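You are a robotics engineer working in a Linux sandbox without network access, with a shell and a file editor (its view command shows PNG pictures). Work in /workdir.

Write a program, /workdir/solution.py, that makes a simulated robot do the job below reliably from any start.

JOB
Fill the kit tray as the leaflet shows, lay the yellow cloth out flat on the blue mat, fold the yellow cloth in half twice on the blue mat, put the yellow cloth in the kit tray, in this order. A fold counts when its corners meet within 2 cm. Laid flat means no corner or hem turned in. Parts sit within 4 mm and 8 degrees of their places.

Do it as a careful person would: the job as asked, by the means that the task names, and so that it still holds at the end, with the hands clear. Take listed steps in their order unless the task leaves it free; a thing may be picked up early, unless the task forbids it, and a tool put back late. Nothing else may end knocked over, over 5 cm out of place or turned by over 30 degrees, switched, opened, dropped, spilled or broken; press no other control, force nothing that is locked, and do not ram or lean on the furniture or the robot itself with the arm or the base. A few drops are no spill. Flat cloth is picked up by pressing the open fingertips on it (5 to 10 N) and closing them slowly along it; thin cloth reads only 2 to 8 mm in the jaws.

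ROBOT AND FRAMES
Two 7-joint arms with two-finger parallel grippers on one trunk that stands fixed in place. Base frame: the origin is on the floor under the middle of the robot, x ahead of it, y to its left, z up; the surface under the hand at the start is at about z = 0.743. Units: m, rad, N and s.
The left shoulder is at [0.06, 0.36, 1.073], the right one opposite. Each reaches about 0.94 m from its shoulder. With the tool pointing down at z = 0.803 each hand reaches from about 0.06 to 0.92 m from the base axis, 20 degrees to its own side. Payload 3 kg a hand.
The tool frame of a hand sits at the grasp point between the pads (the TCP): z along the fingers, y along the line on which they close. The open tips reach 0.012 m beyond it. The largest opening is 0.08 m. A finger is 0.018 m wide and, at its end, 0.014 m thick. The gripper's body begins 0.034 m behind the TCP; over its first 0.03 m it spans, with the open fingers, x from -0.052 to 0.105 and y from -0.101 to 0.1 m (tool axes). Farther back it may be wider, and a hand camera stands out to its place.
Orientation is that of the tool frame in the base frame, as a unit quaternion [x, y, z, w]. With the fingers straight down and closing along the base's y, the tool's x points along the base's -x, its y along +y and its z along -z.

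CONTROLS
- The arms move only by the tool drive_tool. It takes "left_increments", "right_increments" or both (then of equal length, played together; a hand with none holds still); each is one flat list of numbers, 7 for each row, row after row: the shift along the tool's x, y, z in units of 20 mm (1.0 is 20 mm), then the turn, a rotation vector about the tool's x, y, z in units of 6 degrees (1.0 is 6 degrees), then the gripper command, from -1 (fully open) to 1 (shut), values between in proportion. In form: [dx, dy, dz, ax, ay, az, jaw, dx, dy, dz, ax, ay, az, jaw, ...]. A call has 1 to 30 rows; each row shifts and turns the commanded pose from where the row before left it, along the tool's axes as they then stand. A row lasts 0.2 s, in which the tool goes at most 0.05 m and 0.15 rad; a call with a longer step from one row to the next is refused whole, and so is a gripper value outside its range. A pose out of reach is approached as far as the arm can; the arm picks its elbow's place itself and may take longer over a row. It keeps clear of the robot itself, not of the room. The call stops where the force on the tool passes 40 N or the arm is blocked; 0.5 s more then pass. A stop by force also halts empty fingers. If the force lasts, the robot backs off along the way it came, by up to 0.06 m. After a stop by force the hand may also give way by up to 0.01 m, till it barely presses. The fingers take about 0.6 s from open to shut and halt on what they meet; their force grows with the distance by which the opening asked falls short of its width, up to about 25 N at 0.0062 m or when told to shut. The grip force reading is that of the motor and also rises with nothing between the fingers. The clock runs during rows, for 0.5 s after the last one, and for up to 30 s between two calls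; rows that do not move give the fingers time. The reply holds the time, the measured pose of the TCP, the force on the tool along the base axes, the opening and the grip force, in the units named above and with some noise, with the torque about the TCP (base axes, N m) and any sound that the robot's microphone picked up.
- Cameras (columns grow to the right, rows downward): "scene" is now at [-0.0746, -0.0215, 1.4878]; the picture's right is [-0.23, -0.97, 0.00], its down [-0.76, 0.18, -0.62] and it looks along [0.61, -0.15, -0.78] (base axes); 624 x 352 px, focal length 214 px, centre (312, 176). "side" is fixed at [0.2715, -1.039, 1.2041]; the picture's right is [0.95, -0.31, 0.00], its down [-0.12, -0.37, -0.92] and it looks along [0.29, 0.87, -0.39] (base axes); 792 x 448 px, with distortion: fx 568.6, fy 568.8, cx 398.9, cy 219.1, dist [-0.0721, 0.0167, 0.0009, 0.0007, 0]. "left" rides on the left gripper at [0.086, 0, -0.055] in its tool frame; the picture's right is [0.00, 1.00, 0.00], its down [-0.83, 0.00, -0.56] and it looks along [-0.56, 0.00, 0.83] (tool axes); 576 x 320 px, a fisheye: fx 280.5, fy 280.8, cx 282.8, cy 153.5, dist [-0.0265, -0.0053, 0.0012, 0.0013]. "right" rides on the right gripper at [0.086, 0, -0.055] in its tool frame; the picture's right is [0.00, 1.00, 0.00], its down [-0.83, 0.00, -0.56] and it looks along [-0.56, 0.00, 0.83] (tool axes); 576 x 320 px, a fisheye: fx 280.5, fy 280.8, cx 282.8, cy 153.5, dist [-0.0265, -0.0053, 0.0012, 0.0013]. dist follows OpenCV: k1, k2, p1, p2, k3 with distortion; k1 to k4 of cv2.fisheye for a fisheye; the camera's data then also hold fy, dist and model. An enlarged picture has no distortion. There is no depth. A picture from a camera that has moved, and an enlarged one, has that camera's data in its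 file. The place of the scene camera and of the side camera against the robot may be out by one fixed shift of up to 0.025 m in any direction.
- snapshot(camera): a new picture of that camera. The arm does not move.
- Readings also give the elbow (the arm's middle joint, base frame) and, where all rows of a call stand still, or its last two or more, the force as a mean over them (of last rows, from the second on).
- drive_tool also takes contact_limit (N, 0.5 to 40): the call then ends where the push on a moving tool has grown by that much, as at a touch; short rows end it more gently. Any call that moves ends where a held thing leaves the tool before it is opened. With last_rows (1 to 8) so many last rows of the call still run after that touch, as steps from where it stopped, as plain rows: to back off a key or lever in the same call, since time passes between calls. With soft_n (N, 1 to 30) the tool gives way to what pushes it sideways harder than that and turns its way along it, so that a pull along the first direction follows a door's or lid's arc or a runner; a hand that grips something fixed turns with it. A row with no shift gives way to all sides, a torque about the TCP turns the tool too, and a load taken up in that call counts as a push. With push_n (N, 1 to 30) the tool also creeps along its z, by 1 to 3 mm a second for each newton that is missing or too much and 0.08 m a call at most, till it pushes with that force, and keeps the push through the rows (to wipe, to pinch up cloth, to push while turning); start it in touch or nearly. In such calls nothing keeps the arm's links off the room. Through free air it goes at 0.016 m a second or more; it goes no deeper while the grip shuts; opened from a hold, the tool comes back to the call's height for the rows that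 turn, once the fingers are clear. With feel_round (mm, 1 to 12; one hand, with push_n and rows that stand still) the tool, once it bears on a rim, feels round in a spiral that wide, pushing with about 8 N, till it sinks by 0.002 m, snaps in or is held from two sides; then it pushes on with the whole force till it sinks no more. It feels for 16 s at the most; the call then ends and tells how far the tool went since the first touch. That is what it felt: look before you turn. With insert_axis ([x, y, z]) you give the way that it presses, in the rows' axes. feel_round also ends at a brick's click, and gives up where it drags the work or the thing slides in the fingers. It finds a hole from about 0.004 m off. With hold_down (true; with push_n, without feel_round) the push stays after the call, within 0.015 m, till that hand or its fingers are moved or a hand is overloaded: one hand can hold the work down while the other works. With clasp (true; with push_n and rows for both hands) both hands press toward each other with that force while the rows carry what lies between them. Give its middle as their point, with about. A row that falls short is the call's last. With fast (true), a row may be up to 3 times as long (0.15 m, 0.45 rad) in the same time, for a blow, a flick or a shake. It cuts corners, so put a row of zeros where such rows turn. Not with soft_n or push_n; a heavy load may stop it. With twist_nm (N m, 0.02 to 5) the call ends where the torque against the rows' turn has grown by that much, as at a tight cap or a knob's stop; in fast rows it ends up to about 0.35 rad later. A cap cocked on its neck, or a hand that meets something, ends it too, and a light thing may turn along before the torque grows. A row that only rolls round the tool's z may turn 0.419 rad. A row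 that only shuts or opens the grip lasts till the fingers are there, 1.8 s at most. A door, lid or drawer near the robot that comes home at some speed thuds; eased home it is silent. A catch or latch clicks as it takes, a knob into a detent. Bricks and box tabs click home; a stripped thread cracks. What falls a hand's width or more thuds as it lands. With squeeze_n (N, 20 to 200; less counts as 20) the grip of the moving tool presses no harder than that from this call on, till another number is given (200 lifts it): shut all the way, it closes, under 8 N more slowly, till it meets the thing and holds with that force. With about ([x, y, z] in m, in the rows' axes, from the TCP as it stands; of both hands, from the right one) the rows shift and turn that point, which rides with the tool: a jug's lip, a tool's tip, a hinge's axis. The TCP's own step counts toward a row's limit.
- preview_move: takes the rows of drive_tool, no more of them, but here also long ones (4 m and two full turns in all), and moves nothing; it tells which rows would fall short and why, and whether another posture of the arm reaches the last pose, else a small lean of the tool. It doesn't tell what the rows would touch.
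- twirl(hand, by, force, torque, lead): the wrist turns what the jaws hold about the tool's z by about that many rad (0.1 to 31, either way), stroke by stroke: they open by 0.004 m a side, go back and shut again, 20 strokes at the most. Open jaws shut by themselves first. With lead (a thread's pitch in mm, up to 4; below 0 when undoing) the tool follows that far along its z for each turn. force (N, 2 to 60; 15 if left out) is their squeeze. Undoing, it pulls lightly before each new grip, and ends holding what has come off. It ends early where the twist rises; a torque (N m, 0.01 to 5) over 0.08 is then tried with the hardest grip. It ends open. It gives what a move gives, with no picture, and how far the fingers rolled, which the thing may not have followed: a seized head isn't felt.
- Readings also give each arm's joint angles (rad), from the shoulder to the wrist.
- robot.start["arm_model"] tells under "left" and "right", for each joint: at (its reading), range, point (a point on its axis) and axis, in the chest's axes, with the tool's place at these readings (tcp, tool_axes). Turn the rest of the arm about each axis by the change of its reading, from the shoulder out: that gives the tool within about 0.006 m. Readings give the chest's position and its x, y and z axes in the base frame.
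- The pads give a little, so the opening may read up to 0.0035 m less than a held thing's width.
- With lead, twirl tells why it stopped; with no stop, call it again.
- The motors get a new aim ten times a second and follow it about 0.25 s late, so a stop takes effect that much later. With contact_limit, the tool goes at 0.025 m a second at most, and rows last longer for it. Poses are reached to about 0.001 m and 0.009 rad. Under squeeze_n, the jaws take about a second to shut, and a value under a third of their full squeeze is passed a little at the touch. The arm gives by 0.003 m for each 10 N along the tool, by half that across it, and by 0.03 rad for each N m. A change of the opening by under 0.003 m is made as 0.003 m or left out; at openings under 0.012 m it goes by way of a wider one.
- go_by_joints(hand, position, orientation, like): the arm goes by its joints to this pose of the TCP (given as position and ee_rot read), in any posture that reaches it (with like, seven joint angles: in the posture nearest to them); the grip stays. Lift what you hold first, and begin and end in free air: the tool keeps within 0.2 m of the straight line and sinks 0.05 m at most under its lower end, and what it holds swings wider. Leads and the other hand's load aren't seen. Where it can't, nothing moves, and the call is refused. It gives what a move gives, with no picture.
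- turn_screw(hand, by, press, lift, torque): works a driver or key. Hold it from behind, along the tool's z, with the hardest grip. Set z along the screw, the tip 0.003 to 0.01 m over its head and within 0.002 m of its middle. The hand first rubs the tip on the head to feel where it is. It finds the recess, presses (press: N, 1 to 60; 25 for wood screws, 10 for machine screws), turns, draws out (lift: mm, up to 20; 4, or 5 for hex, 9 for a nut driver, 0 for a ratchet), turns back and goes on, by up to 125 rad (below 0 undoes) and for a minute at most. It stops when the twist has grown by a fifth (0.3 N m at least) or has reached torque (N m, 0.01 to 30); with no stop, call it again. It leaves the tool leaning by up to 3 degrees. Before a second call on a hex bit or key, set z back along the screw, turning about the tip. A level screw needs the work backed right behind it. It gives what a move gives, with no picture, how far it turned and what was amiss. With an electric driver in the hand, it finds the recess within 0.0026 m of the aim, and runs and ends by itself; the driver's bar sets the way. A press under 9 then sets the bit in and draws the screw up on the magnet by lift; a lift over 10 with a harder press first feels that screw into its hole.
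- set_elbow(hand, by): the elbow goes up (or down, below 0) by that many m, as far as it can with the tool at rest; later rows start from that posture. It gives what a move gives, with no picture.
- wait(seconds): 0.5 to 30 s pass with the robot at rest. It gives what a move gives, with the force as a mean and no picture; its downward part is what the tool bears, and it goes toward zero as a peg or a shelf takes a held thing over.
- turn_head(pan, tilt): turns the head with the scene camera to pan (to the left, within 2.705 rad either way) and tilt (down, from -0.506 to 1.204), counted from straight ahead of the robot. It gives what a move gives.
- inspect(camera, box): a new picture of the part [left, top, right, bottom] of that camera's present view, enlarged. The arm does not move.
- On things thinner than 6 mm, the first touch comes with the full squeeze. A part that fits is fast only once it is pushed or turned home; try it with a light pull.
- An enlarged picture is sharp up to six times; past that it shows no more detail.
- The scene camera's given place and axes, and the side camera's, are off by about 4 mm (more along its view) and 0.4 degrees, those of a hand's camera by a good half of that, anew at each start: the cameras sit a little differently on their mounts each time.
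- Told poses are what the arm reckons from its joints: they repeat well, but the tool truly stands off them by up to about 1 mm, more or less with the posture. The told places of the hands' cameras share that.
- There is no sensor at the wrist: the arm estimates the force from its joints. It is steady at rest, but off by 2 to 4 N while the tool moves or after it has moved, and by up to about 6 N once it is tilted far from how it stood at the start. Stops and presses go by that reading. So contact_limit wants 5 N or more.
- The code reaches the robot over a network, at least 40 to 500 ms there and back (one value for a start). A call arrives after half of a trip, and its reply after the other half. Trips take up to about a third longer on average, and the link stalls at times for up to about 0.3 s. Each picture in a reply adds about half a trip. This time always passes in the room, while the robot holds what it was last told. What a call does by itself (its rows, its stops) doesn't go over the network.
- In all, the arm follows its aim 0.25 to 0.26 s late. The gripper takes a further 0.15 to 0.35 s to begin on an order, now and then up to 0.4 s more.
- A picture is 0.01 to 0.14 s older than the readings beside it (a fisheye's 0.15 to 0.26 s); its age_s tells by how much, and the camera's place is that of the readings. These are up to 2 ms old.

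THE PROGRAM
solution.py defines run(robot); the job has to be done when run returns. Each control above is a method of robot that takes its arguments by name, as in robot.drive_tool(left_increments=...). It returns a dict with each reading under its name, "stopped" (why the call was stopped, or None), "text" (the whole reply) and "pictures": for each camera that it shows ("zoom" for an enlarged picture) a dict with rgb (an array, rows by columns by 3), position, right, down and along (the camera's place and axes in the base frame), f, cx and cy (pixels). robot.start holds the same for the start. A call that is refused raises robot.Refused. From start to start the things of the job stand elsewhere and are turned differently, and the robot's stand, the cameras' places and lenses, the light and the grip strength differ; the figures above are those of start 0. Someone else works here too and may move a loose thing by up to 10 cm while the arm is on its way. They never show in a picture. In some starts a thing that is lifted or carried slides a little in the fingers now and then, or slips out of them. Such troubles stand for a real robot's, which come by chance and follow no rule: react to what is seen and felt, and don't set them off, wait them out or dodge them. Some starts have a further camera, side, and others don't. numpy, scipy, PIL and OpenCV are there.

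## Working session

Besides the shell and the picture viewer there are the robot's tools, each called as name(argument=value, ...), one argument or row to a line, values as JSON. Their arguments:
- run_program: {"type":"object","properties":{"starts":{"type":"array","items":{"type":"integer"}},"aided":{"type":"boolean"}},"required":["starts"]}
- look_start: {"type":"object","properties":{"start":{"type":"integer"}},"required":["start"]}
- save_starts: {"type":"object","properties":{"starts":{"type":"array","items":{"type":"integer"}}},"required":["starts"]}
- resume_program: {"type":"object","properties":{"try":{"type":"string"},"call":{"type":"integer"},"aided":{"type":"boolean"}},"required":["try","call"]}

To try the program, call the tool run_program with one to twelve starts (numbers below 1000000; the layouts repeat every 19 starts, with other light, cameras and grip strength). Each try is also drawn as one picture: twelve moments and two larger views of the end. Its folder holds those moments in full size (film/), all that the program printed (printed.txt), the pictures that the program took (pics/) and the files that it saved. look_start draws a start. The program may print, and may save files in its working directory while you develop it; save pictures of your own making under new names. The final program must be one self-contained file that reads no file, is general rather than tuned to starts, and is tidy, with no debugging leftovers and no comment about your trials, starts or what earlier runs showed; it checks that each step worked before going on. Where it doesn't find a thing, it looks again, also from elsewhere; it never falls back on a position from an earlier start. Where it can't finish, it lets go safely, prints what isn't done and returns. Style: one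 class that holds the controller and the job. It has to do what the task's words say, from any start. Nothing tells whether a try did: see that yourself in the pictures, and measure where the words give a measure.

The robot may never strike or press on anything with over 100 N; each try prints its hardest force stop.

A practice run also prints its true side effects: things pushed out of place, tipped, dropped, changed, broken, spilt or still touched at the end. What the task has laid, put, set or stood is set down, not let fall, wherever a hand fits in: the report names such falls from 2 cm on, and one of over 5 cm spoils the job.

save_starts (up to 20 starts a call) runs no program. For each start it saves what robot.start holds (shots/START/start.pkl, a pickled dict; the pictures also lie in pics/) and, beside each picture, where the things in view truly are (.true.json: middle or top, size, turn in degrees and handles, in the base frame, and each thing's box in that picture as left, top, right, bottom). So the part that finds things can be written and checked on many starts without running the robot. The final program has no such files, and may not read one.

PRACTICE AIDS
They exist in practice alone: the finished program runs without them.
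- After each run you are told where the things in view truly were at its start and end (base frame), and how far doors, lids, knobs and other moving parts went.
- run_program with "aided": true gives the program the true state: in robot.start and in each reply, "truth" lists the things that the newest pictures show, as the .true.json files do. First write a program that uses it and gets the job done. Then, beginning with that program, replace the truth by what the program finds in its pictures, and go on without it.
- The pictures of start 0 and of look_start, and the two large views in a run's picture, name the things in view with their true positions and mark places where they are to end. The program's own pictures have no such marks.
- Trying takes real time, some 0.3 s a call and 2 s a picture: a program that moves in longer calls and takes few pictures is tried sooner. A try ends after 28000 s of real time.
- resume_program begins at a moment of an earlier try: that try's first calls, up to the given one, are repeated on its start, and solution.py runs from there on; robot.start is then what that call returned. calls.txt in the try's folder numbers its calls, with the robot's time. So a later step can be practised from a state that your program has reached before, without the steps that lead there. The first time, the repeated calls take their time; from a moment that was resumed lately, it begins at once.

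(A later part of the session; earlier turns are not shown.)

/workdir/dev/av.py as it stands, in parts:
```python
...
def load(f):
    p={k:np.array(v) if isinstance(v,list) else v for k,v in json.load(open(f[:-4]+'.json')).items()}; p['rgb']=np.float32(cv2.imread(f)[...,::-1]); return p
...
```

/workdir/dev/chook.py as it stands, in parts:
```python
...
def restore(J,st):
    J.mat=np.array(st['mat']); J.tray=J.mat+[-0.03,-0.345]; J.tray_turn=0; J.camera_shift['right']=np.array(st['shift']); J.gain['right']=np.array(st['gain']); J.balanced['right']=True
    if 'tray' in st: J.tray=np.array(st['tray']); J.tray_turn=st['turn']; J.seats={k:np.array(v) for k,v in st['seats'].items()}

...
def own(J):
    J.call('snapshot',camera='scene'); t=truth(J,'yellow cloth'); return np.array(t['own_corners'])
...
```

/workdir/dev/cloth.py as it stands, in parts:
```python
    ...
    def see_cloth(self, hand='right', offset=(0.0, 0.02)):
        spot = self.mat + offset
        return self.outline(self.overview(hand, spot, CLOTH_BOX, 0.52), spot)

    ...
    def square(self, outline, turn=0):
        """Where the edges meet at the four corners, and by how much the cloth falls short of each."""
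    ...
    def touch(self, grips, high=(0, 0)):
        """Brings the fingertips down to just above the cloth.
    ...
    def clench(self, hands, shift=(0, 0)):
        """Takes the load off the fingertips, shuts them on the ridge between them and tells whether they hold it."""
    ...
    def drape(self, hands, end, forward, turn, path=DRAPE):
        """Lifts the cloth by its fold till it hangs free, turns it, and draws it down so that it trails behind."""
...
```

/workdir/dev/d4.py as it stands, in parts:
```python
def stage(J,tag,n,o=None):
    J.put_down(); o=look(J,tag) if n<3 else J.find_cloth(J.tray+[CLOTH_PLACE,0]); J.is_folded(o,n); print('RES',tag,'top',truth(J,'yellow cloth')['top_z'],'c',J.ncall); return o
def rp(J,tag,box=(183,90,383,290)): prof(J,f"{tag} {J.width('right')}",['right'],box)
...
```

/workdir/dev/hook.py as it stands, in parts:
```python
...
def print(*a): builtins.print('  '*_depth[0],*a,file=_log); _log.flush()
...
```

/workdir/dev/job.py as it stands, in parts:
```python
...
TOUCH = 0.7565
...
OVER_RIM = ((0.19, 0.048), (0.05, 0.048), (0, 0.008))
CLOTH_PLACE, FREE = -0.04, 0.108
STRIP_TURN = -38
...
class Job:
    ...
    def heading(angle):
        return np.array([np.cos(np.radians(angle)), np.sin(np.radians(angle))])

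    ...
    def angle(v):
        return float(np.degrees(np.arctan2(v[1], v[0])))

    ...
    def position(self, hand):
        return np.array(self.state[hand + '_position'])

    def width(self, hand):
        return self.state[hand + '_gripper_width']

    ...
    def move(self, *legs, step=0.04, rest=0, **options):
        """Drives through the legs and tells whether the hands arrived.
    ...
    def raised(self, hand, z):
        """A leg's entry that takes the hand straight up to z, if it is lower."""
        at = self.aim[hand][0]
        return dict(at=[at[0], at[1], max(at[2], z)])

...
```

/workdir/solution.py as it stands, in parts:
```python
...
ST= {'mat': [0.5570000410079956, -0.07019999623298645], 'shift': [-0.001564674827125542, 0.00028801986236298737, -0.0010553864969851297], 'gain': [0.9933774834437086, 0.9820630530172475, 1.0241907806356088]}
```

```bash
cd /workdir; cat dev/top.py; cat dev/fx.py; cat dev/y.py; cat dev/d6.py; cat dev/mk.sh dev/mkr.sh dev/res.sh dev/ev.sh
```

```text
    # ------------------------------------------------------------------ the whole job

    def check_kit(self):
        """Makes sure that the parts still sit in their places."""
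        self.use('right')
        self.find_tray()
        self.seated = [colour for colour in PARTS if self.is_seated(colour)]
        if len(self.seated) < len(PARTS):
            raise LookupError('not all parts sit in their places any more')

    def retire(self):
        """Sets down what the hands still hold and takes them clear."""
        for hand in HANDS:
            at = self.aim[hand][0]
            if self.holds_cloth(hand):
                self.move({hand: dict(at=[at[0], at[1], min(at[2], 0.775)])}, step=0.005, contact_limit=6)
                self.let_go(hand, 0.08)
        self.part()
        for hand in HANDS:
            self.use(hand)

    def work(self):
        steps = {'fill the tray': self.fill_tray, 'lay out, fold and stow the cloth': self.pack_cloth,
                 'check the tray': self.check_kit}
        try:
            self.use('right')
            self.find_mat()
            for name in list(steps):
                steps[name]()
                del steps[name]
        except (LookupError, self.robot.Refused) as trouble:
            print(f'Not done: {"; ".join(steps)} ({trouble}).')
        try:
            self.retire()
        except self.robot.Refused as trouble:
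            print(f'Not done: take the hands clear ({trouble}).')


def run(robot):
    Job(robot).work()
def _dbg(J,tag):
    k=own(J); hs=[h for h in HANDS if J.opening[h]==0 and J.aim[h][0][2]<1.0]; m=np.mean([J.position(h)[:2] for h in hs or HANDS],0)
    print('DBG',tag,[J.width(h) for h in hs],' | '.join('%d %d z%d'%(*(1000*(q[:2]-m)),1000*(q[2]-.744)) for q in k))
Job.debug=_dbg
_bi=Job.bite
def bite(J,grips,*a):
    r=_bi(J,grips,*a); print('pinch ->',r,[J.width(h) for h in grips]); return r
Job.bite=bite
_isf=Job.is_folded
def is_folded(J,o,n):
    r=_isf(J,o,n); g=gaps(J); wide=g[2]>200; g=g[:2] if n==1 else g[-1:]; print(f'RES f{n}','T' if r else 'F',g,'c',J.ncall)
    k=np.array(truth(J,'yellow cloth')['own_corners']); m=k[:,:2].mean(0); print('CORNERS',n,' | '.join('%d %d z%d'%(*(1000*(q[:2]-m)),1000*(q[2]-.744)) for q in k))
    if max(g)<60 and CLOSEUPS:
        P=J.square(o,STRIP_TURN if n<3 else -90)[0]
        for p in P[[0,1] if n==1 else [0]]: cpic(J,p,f'f{n}')
    return max(g)<=30 and (n>1 or wide)
Job.is_folded=is_folded
_lf=Job.lay_flat
def lay_flat(J):
    o=_lf(J); t=truth(J,'yellow cloth'); print('RES flat',t['lies_open'],min(spread(t)[:4]),min(spread(t)[4:]),'t',int(J.state['time']),'c',J.ncall); return o
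Job.lay_flat=lay_flat
CLOSEUPS=True
def cpic(J,p,tag,yaw=0):
    pic=J.close_look('right',[*p,0.748],yaw,J.steepest('right',p,0.64,0.8),jaws=0.08); t=truth(J,'yellow cloth'); J.nc=getattr(J,'nc',0)+1
    pickle.dump(dict(truth=t,tag=tag,p=p,view=J.nv,pic={**pic,'rgb':np.uint8(np.clip(pic['rgb'],0,255))}),open(f'c{J.nc:02d}.pkl','wb'))

def hf(J,tag,f):
    k=own(J); hs=[h for h in HANDS if J.aim[h][0][2]<1.0]; m=np.mean([J.position(h)[:2] for h in hs],0); a=(k[:,:2]-m)@f; b=(k[:,:2]-m)@J.heading(J.angle(f)+90); D=np.linalg.norm(k[:,None,:2]-k[None,:,:2],axis=2).max()
    o=getattr(J,'order',[0,1,2,3]); print('DBG',tag,'fwd',np.round(1000*a[o]),'side',np.round(1000*b[o]),'z',np.round(1000*(k[o,2]-.744)),'gap',round(1000*D),[J.width(h) for h in hs])
_dr=Job.drape
def drape(J,hands,end,forward,*a):
    J.fw=forward; return _dr(J,hands,end,forward,*a)
Job.drape=drape
_ff=Job.first_fold
def first_fold(J,o):
    k=own(J); J.top=list(np.argsort(k[:,0])[:2]); J.fw=None; return _ff(J,o)
Job.first_fold=first_fold
_sf=Job.second_fold
def second_fold(J,o):
    k=own(J); f=J.heading(STRIP_TURN); J.fw=f; top=getattr(J,'top',[0,1]); low=[i for i in range(4) if i not in top]
    t=sorted(top,key=lambda i:-k[i,:2]@f); l=sorted(low,key=lambda i:-k[i,:2]@f); J.order=[t[0],l[0],l[1],t[1]]
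    m=k[:,:2].mean(0); print('DBG strip fwd',np.round(1000*(k[J.order,:2]-m)@f),'side',np.round(1000*(k[J.order,:2]-m)@J.heading(STRIP_TURN+90)),'z',np.round(1000*(k[J.order,2]-.744)))
    _sf(J,o); hf(J,'landed',J.fw)
Job.second_fold=second_fold
def debug(J,tag):
    if tag=='arch': return
    if tag!='in': hf(J,tag,J.fw if J.fw is not None else J.heading(0))
    if tag in('in','shut') or tag=='down' and J.width('right')>0.0026: prof(J,f"{tag} {J.width('right')}",['right'],(183,90,383,290))
Job.debug=debug
def stage(J,tag,n,o=None):
    J.put_down(); o=look(J,tag) if n<3 else J.find_cloth(J.tray+[CLOTH_PLACE,0]); J.is_folded(o,n); print('RES',tag,'top',truth(J,'yellow cloth')['top_z'],'c',J.ncall); return o
def rp(J,tag,box=(183,90,383,290)): prof(J,f"{tag} {J.width('right')}",['right'],box)
def dbg(J,tag):
    _dbg(J,tag); rp(J,tag)
CLOSEUPS=False
def fr(J,tag,f):
    k=own(J); a=k[:,:2]@J.heading(f); b=k[:,:2]@J.heading(f+90); D=np.linalg.norm(k[:,None,:2]-k[None,:,:2],axis=2).max()
    print('DBG',tag,'fwd',np.round(1000*(a-a.mean())),'side',np.round(1000*(b-b.mean())),'z',np.round(1000*(k[:,2]-.744)),'gap',round(1000*D),[J.width(h) for h in HANDS])
def dl(J,tag,pic=True):
    k=own(J); D=np.linalg.norm(k[:,None,:2]-k[None,:,:2],axis=2)
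    print('DBG',tag,'d01 d23 d12 d03',[round(1000*D[i,j]) for i,j in((0,1),(2,3),(1,2),(0,3))],'z',np.round(1000*(k[:,2]-.744)),[J.width(h) for h in HANDS])
    if pic: prof(J,tag,['right'],(163,60,403,300))
def frame(J,o):
    near_right, far_right, far_left, near_left = J.square(o, STRIP_TURN)[0]
    forward = J.unit(far_right + far_left - near_right - near_left); direction = J.angle(forward) + 90; along = J.heading(direction)
    return (near_left + far_left) / 2 - EDGE * along, direction, along, forward
def grab(J,rise,jaws=0.05,lift=0.04,back=0.124,drop=0.0):
    restore(J,ST); J.opening['right']=0.05; direction=J.aim['right'][1][0]; along=J.heading(direction); forward=J.heading(direction-90); spot=J.aim['left'][0][:2].copy()
    J.aim['left']=(J.aim['left'][0],(direction-180,10,0),J.aim['left'][2])
    P=lambda b,r,**m: dict(at=[*spot-b*along,TOUCH+r],**m)
    J.move({'left':P(0,lift),'right':P(back,0.055,pitch=10,jaws=jaws)},dict({'right':P(back,rise)},step=0.01),step=0.02,rest=1); rp(J,'in')
    J.move({'right':dict(jaws=0.012),'rows':8},rest=1); J.clench(['right']); rp(J,'shut'); dl(J,'shut',False)
    J.move({'left':P(0,0.08),'right':P(back+0.002,0.078-drop)},step=0.015)
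    st={h:J.aim[h][0][:2] for h in HANDS}; mid=np.mean(list(st.values()),0); end=np.array([0.59,-0.07])
    leg=lambda b,r:{h:dict(at=[*end-b*forward+p-mid,TOUCH+max(r-drop*(h=='right'),0.008)]) for h,p in st.items()}
    J.move({h:J.raised(h,TOUCH+0.165-drop*(h=='right')) for h in HANDS},leg(0.18,0.165),step=0.03,rest=2); hf(J,'up',forward)
    J.move(*[leg(*p) for p in DRAPE[1:]]); hf(J,'down',forward); rp(J,'down')
trace('spin','unfold','turn_over','smooth','unroll','first_fold','second_fold','stow','fetch')
_pe=Job.pinch_edge
def pinch_edge(J,hand,o,i,inset,yaw=None):
    if hand=='left':
        k=np.array(truth(J,'yellow cloth')['own_corners'])[:,:2]; best=None
        for q in k:
            d=np.linalg.norm(o-q,axis=1); j=int(np.argmin(d)); sc=J.bend(o)[1][j]-40*d[j]
            if d[j]<0.014 and J.clear('left',o[j]) and sc>0.1 and (best is None or sc>best[0]): best=(sc,j)
        if best: i=best[1]; inset=0.027
    return _pe(J,hand,o,i,inset,yaw)
Job.pinch_edge=pinch_edge
def dev(J):
    clear_parts(J); J.t0=J.state['time']; print('RES start t',int(J.t0),'c',J.ncall)
    _fl=J.flatness
    def fl(o):
        if J.state['time']>J.t0+CAP-120 and J.share(o)<0.8 or J.state['time']>J.t0+CAP+60: raise LookupError('time')
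        r=_fl(o)
        return 0.95 if J.state['time']>J.t0+CAP-60 and J.share(o)>0.89 and J.on_mat(o) and J.square(o)[1].max()<0.016 else r
    J.flatness=fl
    try:
        while True: print('RES done' if J.fold_and_stow(J.lay_flat()) else 'RES redo')
    except LookupError as e: print('Not done',e)
CAP=450
cd /workdir/dev; cat job.py cloth.py top.py hook.py chook.py fx.py $1.py > /workdir/solution.py; python3 -m py_compile /workdir/solution.py
cd /workdir/dev; cat job.py cloth.py top.py hook.py chook.py fx.py $1.py > /workdir/solution.py; echo "ST=$(grep -h STATE /workdir/runs/$2/log.txt | sed 's/.*STATE//')" >> /workdir/solution.py; python3 -m py_compile /workdir/solution.py
cd /workdir; r=$(ls runs | tail -1); echo $r; grep -E "arch|CORNERS|RES|DBG|hems|Error|line |SHORT|left the|passed its|blocked|jam|pinch ->|folded|missing" runs/$r/log.txt | cut -c1-200
python3 - $r ${1:-310} ${2:-6} <<'PY'
import sys,glob,cv2,os,numpy as np
run,w,per=sys.argv[1],int(sys.argv[2]),int(sys.argv[3]); fs=sorted(glob.glob(f'/workdir/runs/{run}/v[0-9]*.png'))+sorted(glob.glob(f'/workdir/runs/{run}/s[0-9]*.png'))
ims=[cv2.imread(f) for f in fs]; ims=[cv2.resize(i,(w,int(w*i.shape[0]/i.shape[1])),interpolation=cv2.INTER_AREA) for i in ims]
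H=max(i.shape[0] for i in ims); ims=[np.pad(i,((0,H-i.shape[0]+4),(0,2),(0,0))) for i in ims]; ims+=[np.zeros_like(ims[0])]*(-len(ims)%per)
cv2.imwrite('/workdir/dev/m.png',np.vstack([np.hstack(ims[i:i+per]) for i in range(0,len(ims),per)]))
PY
cd /workdir; for d in $(ls -d runs/$1_start* | sort -t t -k3 -n); do echo "${d##*start}: $(grep -E 'Not done|length|SHORT|pinch ->|left the|passed its|blocked|Error|apart|^ *RES|^end|^ *(spin|unroll|smooth|fetch|turn_over|unfold) arr' $d/log.txt | sed -E 's/.*length (0\.[0-9]{3}).*/L\1/; s/.*apart 0\.([0-9]{1,3})[0-9]* 0\.([0-9]{1,3})[0-9]* (.).*/A\1-\2\3/; s/.*pinch -> T.*/p/; s/.*pinch -> F[a-z]* (.*)/pF\1/; s/.*SHORT.*/SHORT/; s/.*left the tool.*/LOST/; s/.*passed its.*/FORCE/; s/.*blocked.*/BLOCK/; s/^ *RES//; s/^ *(spin|unroll|fetch|smooth|turn_over|unfold|fold) arr[^)]*\) ?(-?[0-9]?).*/\1\2/' | tr '\n' ' ')"; done
```

```bash
cd /workdir; sed -n 268,326p dev/cloth.py; sed -n 1,330p dev/job.py
```

```text
            return False
        taut = not self.move(self.pair(start, widest, top), step=0.003, rest=1, contact_limit=5)
        print('apart', apart, self.apart(), taut)
        return self.holds_cloth(*HANDS) and self.lay(end, self.apart() - 0.012 * taut, length, way=way)

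    # ------------------------------------------------------------------ laying the cloth flat

    def fetch(self, outline):
        """Brings the cloth from the tray, or from beside it, to the middle of the mat."""
        spots = np.vstack([outline[::5] + share * (outline.mean(axis=0) - outline[::5]) for share in (0.25, 0.6, 0.9)])
        in_tray = np.abs(spots - self.tray - [CLOTH_PLACE, 0]).max(axis=1) < 0.055
        spots = spots[in_tray | self.clear('right', spots)]
        if not len(spots):
            raise LookupError('the cloth lies where no hand can pinch it')
        self.use('right')
        if self.pinch({'right': (spots[np.argmax(spots[:, 1])], 0, PLEAT)}):
            self.move({'right': self.raised('right', 1.12)}, step=0.03)
            self.move({'right': dict(at=[*self.mat + [-0.07, -0.05], 1.12])}, step=0.03)

    def far_tip(self, outline):
        """The index of the tip that lies farthest from the left hand, and each point's distance from that hand."""
        held = self.position('left')[:2]
        reach = np.linalg.norm(outline - held, axis=1)
        return self.tip(outline, reach * (outline[:, 1] < held[1])), reach

    def take_corner(self, outline):
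        """Hangs the cloth by one tip after the other till its length shows that the left hand has a corner."""
        askew = sum(np.abs(self.bend(outline, span)[1] - np.sqrt(0.5)) for span in (4, 12, 40))
        i = int(np.argmax(np.linalg.norm(outline - outline.mean(axis=0), axis=1) - askew + 9 * self.clear('left', outline)))
        for needed, inset in ((0.31, 0.027), (0.305, 0.027), (0.3, 0.027), (0.29, 0.048), (0.29, 0.027), (0.27, 0.027)):
            if not self.holds_cloth('left'):
                self.use('left')
                if not self.pinch_edge('left', outline, i, inset):
                    return None
            if not self.trail():
                return None
            outline = self.see_cloth(offset=(self.position('left')[0], 0.06) - self.mat)
            i, reach = self.far_tip(outline)
            print('length', reach[i])
            if reach[i] > needed:
                return outline
            self.release('left')
        return None

    def unfold(self, outline):
        """Stretches the cloth from corner to corner, so that a third corner shows, and spreads it by that one."""
        outline = self.take_corner(outline)
        if outline is None:
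            return False
        i, reach = self.far_tip(outline)
        j = max((i + 45) % len(outline), (i - 45) % len(outline), key=lambda j: reach[j])
        if not (self.pinch_edge('right', outline, j, 0.016) and self.spread(
                np.maximum(self.mat + [-0.1, 0.06], [0.42, -1]), min(self.apart() + 0.05, 0.35), 0.26, -1)):
            return False
        self.release('right')
        outline = self.see_cloth(offset=(-0.04, 0.0))
        i, held = self.tip(outline, outline[:, 0]), self.position('left')[:2]
        j = min((i + 20) % len(outline), (i - 20) % len(outline), key=lambda j: np.linalg.norm(outline[j] - held))
        direction = self.nearest(self.angle(held - outline[j]), 90, 360)
"""Fills the kit tray, lays the cloth flat, folds it twice and puts it in the tray."""
import cv2
import numpy as np
from scipy.spatial.transform import Rotation

HANDS = ('left', 'right')
SHOULDER = {'left': np.array([0.06, 0.36]), 'right': np.array([0.06, -0.36])}
EASY_YAW = {'left': -65, 'right': 50}
CAMERA_PLACE = np.array([0.086, 0.0, -0.055])
CAMERA_AXIS = np.array([-0.56, 0.0, 0.83])
CLOSE_BOX = (173, 43, 393, 263)
CLOTH_BOX = (110, 0, 456, 250)
ARCH_BOX = (163, 60, 403, 300)
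CLOSE = 0.19
STRAIGHT_DOWN = -34
TIPS = 0.012

TABLE, MAT, TRAY_FLOOR, RACK, RIM, POST = 0.740, 0.743, 0.744, 0.762, 0.780, 0.778
FUSES = ('yellow', 'blue', 'red', 'green')
TAPE = 'purple'
PARTS = FUSES + (TAPE,)
MAT_SIDES, TRAY_SIDES = (0.42, 0.40), (0.308, 0.228)
TABLE_EDGE = 0.24
CARRY, CARRY_STEP = 0.797, 0.025
SIDE = 0.30
CLOTH_TOP = MAT + 0.002
TOUCH = 0.7565
SWING = ((0.14, 1), (0.55, 1), (0.96, 1), (0.65, 0.79), (0.38, 0.38), (0.14, 0.12), (0.07, 0.08), (0, 0.06), (0, 0.03), (0, 0))
TRAIL = ((0, 0.42), (0.12, 0.385), (0.24, 0.32), (0.35, 0.23), (0.44, 0.125), (0.51, 0.04), (0.56, 0.018))
UNROLL = ((3, 0.05), (2, 0.05), (1.6, 0.3), (1.1, 0.6), (0.3, 0.55), (0.3, 0.1))
NIP, BITE, PLEAT, EDGE, LAYER = 0.026, 0.039, 0.046, 0.011, 0.0012
STROKE = ((0.005, 0), (0.02, 0.005), (0.032, 0.002))
DRAPE = ((0.18, 0.165), (0.18, 0.138), (0.11, 0.103), (0.05, 0.058), (0.015, 0.023), (0, 0.008))
OVER_RIM = ((0.19, 0.048), (0.05, 0.048), (0, 0.008))
CLOTH_PLACE, FREE = -0.04, 0.108
STRIP_TURN = -38
RELAY = np.array([-0.1, 0.08])
FUSE_RADIUS, FUSE_HEIGHT, FUSE_GRIP = 0.011, 0.050, 0.034
TAPE_RADIUS, TAPE_HEIGHT = 0.028, 0.019
GRIP = {**dict.fromkeys(FUSES, FUSE_GRIP), TAPE: 0.020}

# hue, half range of the hue, least saturation; in pictures balanced on the table top
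COLOURS = {'yellow': (45, 15, 0.54), 'red': (3, 16, 0.42), 'green': (128, 36, 0.30),
           'blue': (219, 22, 0.22), 'purple': (280, 28, 0.28)}
TABLE_COLOUR = np.array([1.0, 0.883, 0.68])


class Job:
    """The controller of both arms, the picture analysis and the steps of the job."""

    def __init__(self, robot):
        self.robot = robot
        self.state = dict(robot.start)
        self.aim, self.opening = {}, {}
        for hand in HANDS:
            self.settle(hand, True)
            self.opening[hand] = self.width(hand) if self.width(hand) > 0.012 else 0.0
        self.gain = {hand: np.ones(3) for hand in HANDS}
        self.camera_shift = {hand: np.zeros(3) for hand in HANDS}
        self.mat = self.tray = self.tray_turn = None
        self.seats, self.parts, self.last_seen, self.mistaken, self.seated = {}, {}, {}, {}, []
        self.balanced, self.calibrated = dict.fromkeys(HANDS, False), dict.fromkeys(HANDS, False)

    # ------------------------------------------------------------------ geometry

    @staticmethod
    def unit(v):
        return v / np.maximum(np.linalg.norm(v, axis=-1, keepdims=True), 1e-9)

    @staticmethod
    def heading(angle):
        return np.array([np.cos(np.radians(angle)), np.sin(np.radians(angle))])

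    @staticmethod
    def angle(v):
        return float(np.degrees(np.arctan2(v[1], v[0])))

    @staticmethod
    def nearest(angle, wanted, period=180):
        """The angle, changed by whole periods, that lies nearest to the wanted one."""
        return wanted + (angle - wanted + period / 2) % period - period / 2

    @staticmethod
    def tool(yaw, pitch=0.0, roll=0.0):
        """Fingers down; the camera faces against yaw, pitch leans the wrist that way, roll lifts the finger at yaw + 90."""
        return Rotation.from_euler('ZYX', [yaw, -pitch, roll], degrees=True) * Rotation.from_quat([0, 1, 0, 0])

    # ------------------------------------------------------------------ controller

    def call(self, name, **arguments):
        reply = getattr(self.robot, name)(**arguments)
        self.state.update(reply)
        return reply

    def position(self, hand):
        return np.array(self.state[hand + '_position'])

    def width(self, hand):
        return self.state[hand + '_gripper_width']

    def settle(self, hand, turned):
        """Takes the measured place as the commanded one, and the measured turn too if it has left the aim."""
        turn = Rotation.from_quat(self.state[hand + '_ee_rot'])
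        if not turned and (turn * self.aim[hand][2].inv()).magnitude() < 0.025:
            self.aim[hand] = (self.position(hand), *self.aim[hand][1:])
            return
        yaw, pitch, roll = (turn * self.tool(0).inv()).as_euler('ZYX', degrees=True)
        self.aim[hand] = (self.position(hand), (self.nearest(yaw, EASY_YAW[hand], 360), -pitch, roll), turn)

    def move(self, *legs, step=0.04, rest=0, **options):
        """Drives through the legs and tells whether the hands arrived.

        A leg gives each hand a dict with some of at, yaw, pitch, roll and jaws, and may set its step or rows.
        """
        hands = [hand for hand in HANDS if any(hand in leg for leg in legs)]
        now = {h: np.r_[self.aim[h][0], self.aim[h][1], self.opening[h]] for h in hands}
        path = {hand: [] for hand in hands}
        for leg in legs:
            goal, rows = {}, 1
            for hand in hands:
                wish, old = leg.get(hand, {}), now[hand]
                goal[hand] = new = np.r_[wish.get('at', old[:3]), [
                    wish.get(name, value) for name, value in zip(('yaw', 'pitch', 'roll', 'jaws'), old[3:])]]
                rows = max(rows, np.linalg.norm(new[:3] - old[:3]) / leg.get('step', step),
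                           np.linalg.norm(new[3:6] - old[3:6]) / 8.0)
            rows = leg.get('rows', int(np.ceil(rows - 1e-6)))
            for hand in hands:
                path[hand] += list(np.linspace(now[hand], goal[hand], rows + 1)[1:])
            now = goal
        for hand in hands:
            path[hand] += [now[hand]] * rest
        for first in range(0, len(path[hands[0]]), 30):
            rows = {hand + '_increments': self.increments(hand, path[hand][first:first + 30]) for hand in hands}
            reply = self.call('drive_tool', **rows, **options)
            stopped = reply['stopped'] or ''
            off = {hand: np.linalg.norm(self.position(hand) - self.aim[hand][0]) for hand in hands}
            for hand in hands:
                if stopped or off[hand] > 0.0012:
                    self.settle(hand, 'now the measured one' in stopped)
            if stopped or max(off.values()) > 0.012 and 'push_n' not in options:
                return False
        return True

    def reach(self, hand, **wish):
        """Moves one hand through free air and takes out what it is then still off."""
        self.move({hand: wish})
        for _ in range(2):
            off = np.linalg.norm(self.position(hand) - wish['at'])
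            if off > 0.0007 and not self.state['stopped']:
                self.settle(hand, False)
                self.move({hand: wish})
        return np.linalg.norm(self.position(hand) - wish['at']) < 0.003

    def increments(self, hand, poses):
        rows = []
        for pose in poses:
            at, _, turn = self.aim[hand]
            new = self.tool(*pose[3:6])
            rows += [*turn.inv().apply(pose[:3] - at) / 0.02, *(turn.inv() * new).as_rotvec() / np.radians(6),
                     np.clip(1 - pose[6] / 0.04, -1, 1)]
            self.aim[hand], self.opening[hand] = (pose[:3], tuple(pose[3:6]), new), pose[6]
        return [float(value) for value in rows]

    def raised(self, hand, z):
        """A leg's entry that takes the hand straight up to z, if it is lower."""
        at = self.aim[hand][0]
        return dict(at=[at[0], at[1], max(at[2], z)])

    def travel(self, hand, wish):
        """Takes the hand up and through free air by its joints, which also gives the arm its usual posture."""
        if self.aim[hand][0][2] < 0.89 or self.opening[hand] != wish.get('jaws', self.opening[hand]):
            self.move({hand: dict(self.raised(hand, 0.9), jaws=wish.get('jaws', self.opening[hand]))}, step=0.05)
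        way = np.radians(self.angle(np.subtract(wish['at'][:2], SHOULDER[hand])))
        inward = 1 if hand == 'right' else -1
        like = [inward * way, 0, 0, 2.2, 0, 0.8, inward * (way - np.radians(wish['yaw']))]
        try:
            self.call('go_by_joints', hand=hand, position=[float(value) for value in wish['at']],
                      orientation=self.tool(wish['yaw'], wish['pitch']).as_quat().tolist(), like=np.array(like).tolist())
        except self.robot.Refused:
            self.move({hand: wish}, step=0.05, rest=2)
        else:
            self.settle(hand, True)

    def aside(self, hand):
        """A leg's entry for the place where a hand waits, out of the other one's way."""
        if hand == 'left':
            return dict(at=[0.48, 0.44, 1.12], yaw=0, pitch=0, roll=0)
        return dict(at=[0.45, -0.45, 1.08], yaw=0, pitch=0, roll=0)

    # ------------------------------------------------------------------ pictures

    def picture(self, hand, box=None):
        if box is None:
            picture = dict(self.call('snapshot', camera=hand)['pictures'][hand])
        else:
            picture = dict(self.call('inspect', camera=hand, box=list(box))['pictures']['zoom'])
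        picture['position'] = picture['position'] + self.aim[hand][2].apply(self.camera_shift[hand])
        picture['rgb'] = np.float32(picture['rgb'] * self.gain[hand])
        return picture

    def viewpoint(self, point, distance, yaw, pitch):
        """A leg's entry that has the hand's camera look at the point."""
        at = np.asarray(point) - self.tool(yaw, pitch).apply(CAMERA_PLACE + distance * CAMERA_AXIS)
        return dict(at=at, yaw=yaw, pitch=pitch, roll=0)

    def balance(self, hand, picture):
        """Sets the camera's colour gains so that the table top to the left of the mat has its usual colour."""
        table = self.plan(picture, self.grid(self.mat + [-0.08, 0.33], 0.11, 0.005), TABLE).reshape(-1, 3)
        table = table[table.min(axis=1) > 20]
        if len(table) > 1000:
            self.gain[hand] = 150 * TABLE_COLOUR / np.median(table, axis=0)
            picture['rgb'] = np.float32(picture['rgb'] * self.gain[hand])
            self.balanced[hand] = True

    @staticmethod
    def project(picture, points):
        ray = np.asarray(points, float) - picture['position']
        x, y, z = ray @ picture['right'], ray @ picture['down'], ray @ picture['along']
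        if picture.get('model') == 'fisheye':
            radius = np.hypot(x, y) + 1e-9
            angle = np.arctan2(radius, z)
            scale = angle * (1 + sum(k * angle ** (2 * i + 2) for i, k in enumerate(picture['dist']))) / radius
        else:
            scale = 1 / np.maximum(z, 1e-6)
        return np.stack([picture['cx'] + picture['f'] * x * scale,
                         picture['cy'] + picture.get('fy', picture['f']) * y * scale], -1)

    @staticmethod
    def grid(centre, half, cell):
        """The x and y of the cells of a square map."""
        steps = np.arange(-round(half / cell), round(half / cell) + 1) * cell
        return np.stack(np.meshgrid(centre[0] + steps, centre[1] + steps, indexing='ij'), -1)

    def plan(self, picture, grid, z, layer=None):
        """The picture, or a layer made of it, as a map of the level plane at z."""
        pixels = np.float32(self.project(picture, np.dstack([grid, np.full(grid.shape[:2], z)])))
        return cv2.remap(picture['rgb'] if layer is None else layer, pixels - 0.5, None, cv2.INTER_LINEAR)

    @staticmethod
    def tint(rgb, colour):
        """From 0 to 1 for each pixel: how well it has the colour."""
        hue, saturation, value = cv2.split(cv2.cvtColor(cv2.GaussianBlur(rgb, (0, 0), 0.7), cv2.COLOR_RGB2HSV))
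        if colour == 'grey':
            return np.clip((0.30 - saturation) / 0.14, 0, 1) * np.clip((value - 70) / 30, 0, 1)
        middle, spread, least = COLOURS[colour]
        off = np.abs((hue - middle + 180) % 360 - 180)
        return (np.clip(2.5 - 2 * off / spread, 0, 1) * np.clip(0.5 + (saturation - least) / 0.16, 0, 1)
                * np.clip((value - 15) / 20, 0, 1))

    @staticmethod
    def ring_mean(layer, cell, inner, outer):
        """The mean of the map over a ring round each cell."""
        n = int(outer / cell) + 1
        radius = np.hypot(*np.mgrid[-n:n + 1, -n:n + 1])
        kernel = np.clip(outer / cell + 0.5 - radius, 0, 1)
        if inner:
            kernel *= np.clip(radius - inner / cell + 0.5, 0, 1)
        return cv2.filter2D(layer, -1, np.float32(kernel / kernel.sum()))

    @staticmethod
    def peak(score, grid):
        """The place and the height of the map's highest peak."""
        i, j = np.unravel_index(np.argmax(score), score.shape)
        near = np.s_[max(i - 4, 0):i + 5, max(j - 4, 0):j + 5]
        weight = np.clip(score[near] - (score[i, j] - 0.08), 0, None)
        return np.tensordot(weight, grid[near], 2) / weight.sum(), float(score[i, j])

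    # ------------------------------------------------------------------ finding things

    def rectangle(self, picture, colour, z, sides):
        """The middle and the turn of the rectangle of this colour and size (along x, along y), or None."""
        grid = self.grid(picture['position'], 0.7, 0.002)
        mask = np.uint8(self.plan(picture, grid, z, self.tint(picture['rgb'], colour)) > 0.4)
        mask = cv2.morphologyEx(mask, cv2.MORPH_CLOSE, np.ones((3, 3), np.uint8))
        for contour in cv2.findContours(mask, cv2.RETR_EXTERNAL, cv2.CHAIN_APPROX_NONE)[0]:
            if cv2.contourArea(contour) * 0.002 ** 2 > 0.5 * sides[0] * sides[1]:
                middle, size, turn = cv2.minAreaRect(np.float32(grid[contour[:, 0, 1], contour[:, 0, 0]]))
                if np.abs(np.sort(size) - np.sort(sides)).max() < 0.03:
                    return np.array(middle), self.nearest(turn, 0, 90)
        return None

    def fuse_score(self, picture, colour, grid, floor):
        """How well a fuse of this colour, standing on the floor at each cell, fits the picture."""
        cell = grid[1, 0, 0] - grid[0, 0, 0]
        tint = self.tint(picture['rgb'], colour)
        levels = [self.plan(picture, grid, floor + height, tint) for height in (0.020, 0.028, 0.036)]
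        body = np.min([self.ring_mean(level, cell, 0.005, 0.009) for level in levels], axis=0)
        around = self.ring_mean(levels[1], cell, 0.02, 0.026)
        grey = self.plan(picture, grid, floor + FUSE_HEIGHT, self.tint(picture['rgb'], 'grey'))
        top = self.plan(picture, grid, floor + FUSE_HEIGHT, tint)
        tip = self.ring_mean(grey * (1 - top), cell, 0, 0.004) - 0.5 * self.ring_mean(grey, cell, 0.006, 0.009)
        return body * (0.45 * (1 - around) + 0.8 * np.clip(tip, 0, 1))

    def lying_fuse(self, picture, colour, grid, floor, free=True):
        """The middle, the score and the tip's direction of the best fit of a fuse that lies on its side."""
        cell = grid[1, 0, 0] - grid[0, 0, 0]
        vivid = self.tint(picture['rgb'], colour) * np.clip(np.ptp(picture['rgb'], axis=2) / 90, 0, 1.2)
        vivid, grey = (self.plan(picture, grid, floor + FUSE_RADIUS, layer)
                       for layer in (vivid, self.tint(picture['rgb'], 'grey')))
        offsets = self.grid((0, 0), 0.036, cell)
        scores = []
        for direction in range(0, 360, 10):
            along, across = offsets @ self.heading(direction), np.abs(offsets @ self.heading(direction + 90))

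            def mean(layer, start, end, inner, outer):
                kernel = np.float32((along > start) & (along < end) & (across >= inner) & (across < outer))
                return cv2.filter2D(layer, -1, kernel / kernel.sum())

            body = np.minimum(mean(vivid, -0.02, -0.008, 0, 0.01), mean(vivid, -0.002, 0.014, 0, 0.008))
            outside = (mean(vivid, -0.02, 0.01, 0.012, 0.018) + mean(vivid, -0.03, -0.021, 0, 0.011)
                       + mean(vivid, 0.015, 0.026, 0.008, 0.014)) / 3
            ends = (mean(grey, -0.025, -0.02, 0, 0.01) + mean(grey, 0.02, 0.025, 0, 0.004)) / 2
            scores.append((0.6 * (body - outside) + 0.8 * ends * np.minimum(2 * body, 1)) * free)
        direction = int(np.argmax([score.max() for score in scores]))
        return *self.peak(scores[direction], grid), 10 * direction

    def tape_score(self, picture, grid, floor):
        cell = grid[1, 0, 0] - grid[0, 0, 0]
        top = self.plan(picture, grid, floor + TAPE_HEIGHT, self.tint(picture['rgb'], TAPE))
        return (self.ring_mean(top, cell, 0.021, TAPE_RADIUS) - self.ring_mean(top, cell, 0.013, 0.020)
                - 0.3 * self.ring_mean(top, cell, TAPE_RADIUS, 0.034))

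    def part_score(self, picture, colour, grid, floor):
        if colour == TAPE:
            return self.tape_score(picture, grid, floor)
        return self.fuse_score(picture, colour, grid, floor)

    def seat_score(self, picture, colour, grid):
        """How well the ring of this colour, or for the tape the post, fits the picture at each cell."""
        cell = grid[1, 0, 0] - grid[0, 0, 0]
```

```bash
cd /workdir; cat dev/hook.py dev/chook.py; tail -45 runs/139_start51/calls.txt | cut -c1-200; cat runs/139_start51/log.txt | cut -c1-200 | tail -70
```

```text
import builtins, functools, traceback, pickle, time as _time
_log=open('log.txt','w'); _depth=[0]
def print(*a): builtins.print('  '*_depth[0],*a,file=_log); _log.flush()
def _f(v):
    if isinstance(v,np.ndarray): return str(np.round(v,4).tolist()) if v.size<14 else f'arr{v.shape}'
    if isinstance(v,(float,np.floating)): return '%.4g'%v
    if isinstance(v,dict): return 'pic' if 'rgb' in v else '{'+','.join(f'{k}:{_f(x)}' for k,x in v.items())+'}'
    if isinstance(v,(list,tuple)): return '('+','.join(_f(x) for x in v)+')' if len(v)<12 else f'list{len(v)}'
    return 'fn' if callable(v) else str(v)
def trace(*names):
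    for n in names:
        raw=Job.__dict__[n]; static=isinstance(raw,staticmethod); f=raw.__func__ if static else raw
        def w(self,*a,_f0=f,_n=n,_s=static,**k):
            print(f'{_n}',*map(_f,a),f"t={self.state['time']:.0f} c={self.ncall}"); _depth[0]+=1
            try: r=_f0(*a,**k) if _s else _f0(self,*a,**k)
            finally: _depth[0]-=1
            if r is not None: print(f' {_n} ->',_f(r))
            return r
        setattr(Job,n,w)
Job.ncall=0
_call=Job.call
def call(self,name,**k):
    r=_call(self,name,**k); self.ncall+=name!='preview_move'
    if name not in('snapshot','inspect') and (r.get('stopped') or 'push_n' in k or 'contact_limit' in k):
        hs=[h for h in HANDS if h+'_increments' in k]
        print('~',self.ncall,{a:b for a,b in k.items() if 'incr' not in a},(r['stopped'] or '')[:75],*[f"{h[0]}{r[h+'_position']} F{r[h+'_contact_force']} w{r[h+'_gripper_width']}" for h in hs])
        if 'feel_round' in k: print(r['text'][:400])
    return r
Job.call=call
_move=Job.move
def move(self,*l,**k):
    r=_move(self,*l,**k)
    if not r and not self.state['stopped']: print('SHORT',_f(l[-1]),self.state['left_position'],self.state['right_position'])
    return r
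Job.move=move
_peak=Job.peak
def peak(s,g):
    r=_peak(s,g); print('peak',_f(r)); return r
Job.peak=staticmethod(peak)
def truth(J,name,key=None):
    tr=J.state.get('truth') or []
    for t in (tr['things'] if isinstance(tr,dict) else tr):
        if t['name'].startswith(name) and (key is None or key in t): return t
def run(robot):
    J=Job(robot); t0=_time.time()
    try: dev(J)
    except Exception: _depth[0]=0; print(traceback.format_exc()); builtins.print('EXC',traceback.format_exc()[-200:])
    print('end t',J.state['time'],'calls',J.ncall,'real',round(_time.time()-t0))

Job.nv=0; Job.tag=''
def spread(t):
    k=np.array(t['own_corners'])[:,:2]; D=np.linalg.norm(k[:,None]-k[None],axis=2)
    return [round(D[i,j]*1000) for i,j in((0,1),(2,3),(1,2),(0,3),(0,2),(1,3))]
_outline=Job.outline
def outline(self,pic,centre,*a,**k):
    r=_outline(self,pic,centre,*a,**k); t=truth(self,'yellow cloth'); c=self.mat+[0,0.04] if abs(centre[1]-self.mat[1])<0.2 else centre
    self.dc=c; g=self.grid(c,0.27,0.001); im=np.ascontiguousarray(np.uint8(np.clip(self.plan(pic,g,CLOTH_TOP),0,255))[::-1,::-1,::-1])
    if t:
        for i,kk in enumerate(t['own_corners']): q=px(self,kk); cv2.circle(im,q,4,(0,0,255),1); cv2.putText(im,str(i),(q[0]+6,q[1]),0,0.9,(0,0,255),2)
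    area=0 if r is None else cv2.contourArea(np.float32(r))/0.09
    self.nv+=1; cv2.putText(im,f"{self.nv} {self.tag} {area:.2f}",(5,32),0,1.1,(255,255,255),2); self.im=im; cv2.imwrite(f'v{self.nv:02d}.png',im)
    print(f'VIEW {self.nv} {self.tag} c={self.ncall} area {area:.3f}',t and (t['lies_open'],spread(t),t['top_z']),'j3',self.state['left_joint angles'][2],self.state['right_joint angles'][2])
    pickle.dump(dict(outline=r,truth=t,mat=self.mat,pic={**pic,'rgb':np.uint8(np.clip(pic['rgb'],0,255))}),open(f'o{self.nv:02d}.pkl','wb'))
    return r
Job.outline=outline
def px(J,k): return (int((J.dc[1]+0.27-k[1])*1000),int((J.dc[0]+0.27-k[0])*1000))
_pinch=Job.pinch
def pinch(self,grips,*a,**k):
    if self.nv:
        for h,(p,yaw,jaws) in grips.items(): d=self.heading(yaw+90)*jaws/2; cv2.line(self.im,px(self,p-d),px(self,p+d),(0,255,0),3)
        cv2.imwrite(f'v{self.nv:02d}.png',self.im)
    r=_pinch(self,grips,*a,**k); print('pinch ->',r,[self.width(h) for h in grips]); return r
Job.pinch=pinch
def clear_parts(J):
    P=[truth(J,c+(' tape' if c==TAPE else ' service')) for c in PARTS]
    J.use('right'); J.find_mat(); J.tray=J.mat+[-0.03,-0.345]; J.tray_turn=0; J.seats={'yellow':J.tray+[0.11,-0.0145]}
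    J.calibrate('right',[*J.seats['yellow'],RACK],lambda p,g:J.seat_score(p,'yellow',g),90); J.use('left')
    J.cloth_cells=np.zeros((0,2)); J.parts={c:np.array(t['centre'][:2]) for c,t in zip(PARTS,P) if t}
    for i,c in enumerate(list(J.parts)):
        p=J.parts[c]; yaw=J.free_yaw('left',c); del J.parts[c]; z=0.76 if c==TAPE else 0.774; q=np.array([max(J.mat[0]-0.17,0.36)+0.06*i,J.mat[1]+0.68])
        L=lambda p,z,**k:{'left':dict(at=[*p,z],**k)}
        J.move(L(p,0.86,yaw=yaw,pitch=0,jaws=0.08 if c==TAPE else 0.044),dict(L(p,z),step=0.03),{'left':dict(jaws=0)},step=0.05,rest=2)
        J.move(L(p,0.85),L(np.maximum(p,[0.36,-1]),0.85),L(q,0.85,yaw=-90),L(q,z+0.006),{'left':dict(jaws=0.08)},L(q,0.87),step=0.05)
    print('STATE',dict(mat=J.mat.tolist(),shift=J.camera_shift['right'].tolist(),gain=J.gain['right'].tolist()))
def restore(J,st):
    J.mat=np.array(st['mat']); J.tray=J.mat+[-0.03,-0.345]; J.tray_turn=0; J.camera_shift['right']=np.array(st['shift']); J.gain['right']=np.array(st['gain']); J.balanced['right']=True
    if 'tray' in st: J.tray=np.array(st['tray']); J.tray_turn=st['turn']; J.seats={k:np.array(v) for k,v in st['seats'].items()}

def look(J,tag):
    J.use('right'); J.tag=tag; o=J.see_cloth(); J.tag=''; return o
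def area(o): return cv2.contourArea(np.float32(o))/0.09

def find(J):
    o=look(J,'T1')
    if o is None or o[:,1].mean()>J.mat[1]+0.17:
        c=J.mat+[0.1,0.3] if o is None else o.mean(0); J.use('left'); o=J.see_cloth('left',c-J.mat)
    return o
def state(run):
    import ast
    return ast.literal_eval([l for l in open(f'/workdir/runs/{run}/log.txt') if 'STATE' in l][0].split('STATE')[1].strip())
Job.ns=0
def closeup(J,p,tag,yaw=0,pitch=-10):
    pic=J.close_look('right',[*p,0.745],yaw,pitch,jaws=0.08); im=np.ascontiguousarray(np.uint8(np.clip(pic['rgb'],0,255))[...,::-1]); t=truth(J,'yellow cloth')
    if t:
        for i,k in enumerate(t['own_corners']): q=tuple(int(v) for v in J.project(pic,k)); cv2.circle(im,q,5,(0,0,255),1)
    h,w=im.shape[:2]; s=min(h,w)//3; im=cv2.resize(im[h//2-s:h//2+s,w//2-s:w//2+s],(300,300)); cv2.putText(im,tag,(5,25),0,0.8,(255,255,255),2); J.ns+=1; cv2.imwrite(f's{J.ns:02d}.png',im)
def own(J):
    J.call('snapshot',camera='scene'); t=truth(J,'yellow cloth'); return np.array(t['own_corners'])
Job.debug=lambda J,tag:None
def sidecam(J,tag,p,half=0.2,cam='scene'):
    sc=dict(J.call('snapshot',camera=cam)['pictures'][cam]); H,W=sc['rgb'].shape[:2]
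    p=np.array(p,float); u=J.project(sc,p); r=half/np.linalg.norm(p-sc['position'])*sc['f']
    box=[int(np.clip(v,0,m)) for v,m in zip([u[0]-r,u[1]-r,u[0]+r,u[1]+r],[W,H,W,H])]
    im=np.ascontiguousarray(J.call('inspect',camera=cam,box=box)['pictures']['zoom']['rgb'][...,::-1]); t=truth(J,'yellow cloth')
    h,w=im.shape[:2]; s=min(h,w)//2; im=cv2.resize(im[h//2-s:h//2+s,w//2-s:w//2+s],(400,400))
    cv2.putText(im,tag,(10,24),0,0.8,(0,0,255),2); J.ns+=1; cv2.imwrite(f's{J.ns:02d}.png',im); print(tag,J.position('left'),J.position('right'),t and t['own_corners'])

for _n in ('unroll','smooth','turn_over','unfold'):
    def _w(self,o,*a,_f0=getattr(Job,_n),_n=_n):
        r=_f0(self,o,*a); self.tag=_n[:2]+(str(a[0]) if a else ''); return r
    setattr(Job,_n,_w)
def gaps(J):
    k=np.array(truth(J,'yellow cloth')['own_corners'])[:,:2]; D=np.linalg.norm(k[:,None]-k[None],axis=2)
    return sorted(int(D[i,j]*1000) for i in range(4) for j in range(i))
def show(J,tag,k0=None):
    k=own(J); print('RES',tag,' | '.join('%d %d z%d'%(*(1000*(k[i,:2]-(0 if k0 is None else k0[i,:2]))),1000*(k[i,2]-.744)) for i in range(4))); return k
def prof(J,tag,hands=HANDS,box=(208,170,358,300)):
    ims=[]
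    for h in hands:
        pic=J.call('inspect',camera=h,box=list(box))['pictures']['zoom']; im=np.ascontiguousarray(pic['rgb'][...,::-1]); t=truth(J,'yellow cloth')
        if t:
            for k in t['own_corners']: q=tuple(int(v) for v in np.clip(J.project(pic,k),-999,9999)); cv2.circle(im,q,5,(0,0,255),2)
        im=cv2.resize(im,(460,int(460*im.shape[0]/im.shape[1])),interpolation=cv2.INTER_AREA); ims.append(im[:,::-1] if h=="left" else im)
    im=np.ascontiguousarray(np.vstack([i[40:40+460//len(ims)] if len(ims)>1 else i for i in ims])); cv2.putText(im,tag,(5,24),0,0.8,(0,0,255),2); J.ns+=1; cv2.imwrite(f's{J.ns:02d}.png',im)
146 356.9 s drive_tool
147 357.9 s drive_tool
148 360.1 s drive_tool
149 361.7 s drive_tool
150 361.8 s inspect
151 364.1 s drive_tool
152 364.2 s inspect
153 368.8 s drive_tool
154 375.4 s drive_tool
155 375.5 s snapshot
156 375.6 s inspect
157 377.1 s drive_tool
158 379.9 s drive_tool
159 380.0 s snapshot
160 382.3 s drive_tool
161 382.4 s snapshot
162 382.5 s inspect
163 388.4 s drive_tool
164 390.1 s drive_tool
165 390.2 s snapshot
166 391.5 s drive_tool
167 394.4 s go_by_joints
168 395.6 s drive_tool
169 398.1 s go_by_joints
170 398.9 s drive_tool
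171 399.0 s inspect
172 399.3 s snapshot
173 399.5 s inspect
174 402.1 s go_by_joints
175 403.7 s drive_tool
176 403.8 s snapshot
177 407.9 s drive_tool
178 411.1 s drive_tool
179 417.8 s drive_tool
180 419.4 s drive_tool
181 422.6 s drive_tool
182 422.7 s snapshot
183 424.6 s drive_tool
184 424.7 s snapshot
185 426.7 s drive_tool
186 428.3 s drive_tool
187 429.9 s drive_tool
188 432.4 s go_by_joints
189 433.2 s drive_tool
190 433.3 s inspect
 VIEW 1 F1 c=3 area 0.480 (0.52, [295, 295, 6, 4, 298, 292], 0.757) j3 0.012 0.469
 DBG strip fwd [ 149.  146. -149. -146.] side [-2.  1.  3. -2.] z [ 0.  0.  0. 11.]
 ~ 8 {'push_n': 9}  l[0.5955, -0.0278, 0.7569] F[-0.7, 0.2, 9.1] w0.0168
 pinch -> True [0.0025]
 arch 0.03 0.025
 DBG shut fwd [ 114.  112. -115. -111.] side [-71. -68. -68. -68.] z [ 1.  0.  0. 11.] gap 229 [0.0025, 0.0035]
 DBG up fwd [ 20.   0.   3. -24.] side [-71. -75. -82. -77.] z [48. 45. 45. 55.] gap 45 [0.0025, 0.0035]
 DBG down fwd [-102. -111. -115. -112.] side [-74. -70. -81. -81.] z [ 0.  1.  0. 12.] gap 15 [0.0025, 0.0035]
 DBG landed fwd [-149. -160. -161. -154.] side [-81. -76. -80. -81.] z [ 0.  0.  0. 13.] gap 12 [0.0495, 0.0495]
 VIEW 2 F2 c=34 area 0.245 (0.27, [4, 4, 7, 12, 11, 8], 0.765) j3 0.019 0.483
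 folded 2 0.1486 0.1526 0.973 [6. 4. 1. 4.] [154. 146. 148. 148.]
 RES f2 T [12] c 34
 CORNERS 2 4 -5 z0 | 1 -2 z13 | -4 2 z0 | -1 5 z0
 RES F2 top 0.765 c 34
 side [0.4798 0.4401 1.1201] [ 0.5422 -0.0503  1.1693] [[0.465, -0.078, 0.744], [0.462, -0.075, 0.757], [0.457, -0.07, 0.744], [0.46, -0.067, 0.744]]
 ~ 41 {'push_n': 5} stopped in row 14 (right hand): the held thing left the tool; the commanded r[0.6061, -0.0852, 0.7582] F[0.2, -0.9, 1.0] w0.0127
 pinch -> True [0.005]
 DBG up fwd [-123. -132. -132. -108.] side [-43. -33. -36. -35.] z [ 0.  0.  0. 13.] gap 24 [0.0022]
 DBG down fwd [-139. -140. -142. -119.] side [-64. -56. -53. -49.] z [ 1.  1.  2. 15.] gap 24 [0.0022]
 VIEW 3  c=53 area 0.241 (0.26, [18, 4, 15, 8, 12, 14], 0.762) j3 0.019 -0.093
 folded 3 0.15 0.1573 0.92 [-0.  2.  6.  8.] [137. 150. 158. 147.]
 RES f3 T [18] c 53
 CORNERS 3 -8 2 z1 | 5 -10 z16 | 3 5 z2 | 0 3 z1
 RES T top 0.762 c 53
 end t 433.2 calls 53 real 281
```

```bash
cd /workdir; grep -n "NIP" dev/cloth_old*.py dev/job_old*.py 2>/dev/null | cut -c1-200 | head -20
cat >> dev/y.py <<'EOF'
def outl(run,n): return pickle.load(open(f'/workdir/runs/{run}/o{n:02d}.pkl','rb'))['outline']
def gl(J,tag,f,pic=True):
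    k=own(J); D=np.linalg.norm(k[:,None,:2]-k[None,:,:2],axis=2).max(); m=J.position('right')[:2]
    print('DBG',tag,'fwd',np.round(1000*(k[:,:2]-m)@f),'side',np.round(1000*(k[:,:2]-m)@J.heading(J.angle(f)+90)),'z',np.round(1000*(k[:,2]-.744)),'gap',round(1000*D),J.width('right'),J.position('right')[2])
    if pic: rp(J,tag)
def bite2(J,spot,inward,jaws,lean,force,last=0.014,shift=0.005):
    yaw=J.angle(inward)-90; f=-inward
    J.touch({'right':(spot-inward*jaws/2,yaw,jaws)},lean*inward)
    leg=lambda rows,o:{'right':dict(at=[*spot-o/2*inward,J.aim['right'][0][2]],jaws=o),'rows':rows}
    J.move(leg(5,jaws),push_n=force); gl(J,'press',f)
    mid=(jaws+last)/2; n=int((jaws-last)/0.0066)
    J.move(leg(n,mid),rest=1,push_n=force); gl(J,'half',f)
    J.move(leg(n,last),rest=2,push_n=force); gl(J,'pushed',f)
    J.clench(['right'],shift*inward); gl(J,'shut',f)
    J.move({'right':dict(J.raised('right',TOUCH+0.008),roll=0)},step=0.004); gl(J,'lift',f)
    return yaw
def totray(J,yaw,turn=-90,ahead=0.047):
    forward=J.heading(turn); end=J.tray+[CLOTH_PLACE,0]+ahead*forward; J.fw=forward
    J.drape(['right'],end,forward,turn+90-yaw,OVER_RIM)
    J.move({'right':dict(jaws=0.05)},{'right':dict(at=[*end+0.007*forward,TOUCH+0.008])},step=0.005); J.move({'right':J.raised('right',0.85)},step=0.02); stage(J,'T',3)
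EOF
cp dev/y.py dev/d4.py; cat >> dev/d4.py <<'EOF'
def dev(J):
    restore(J,ST); o=J.see_cloth(); P=J.square(o,STRIP_TURN)[0]; print('P',P.tolist())
    inward=J.heading(J.angle(P[2]-P[1])+90)
    yaw=bite2(J,(P[1]+P[2])/2+0.026*inward,inward,0.04,4,5); totray(J,yaw)
EOF
sh dev/mkr.sh d4 104_start51
```

```text
dev/cloth_old9.py:510:        if not self.bite({'right': ((far_right + far_left) / 2 + NIP * inward, yaw, NIP + 0.011)}, inward, 6):
```

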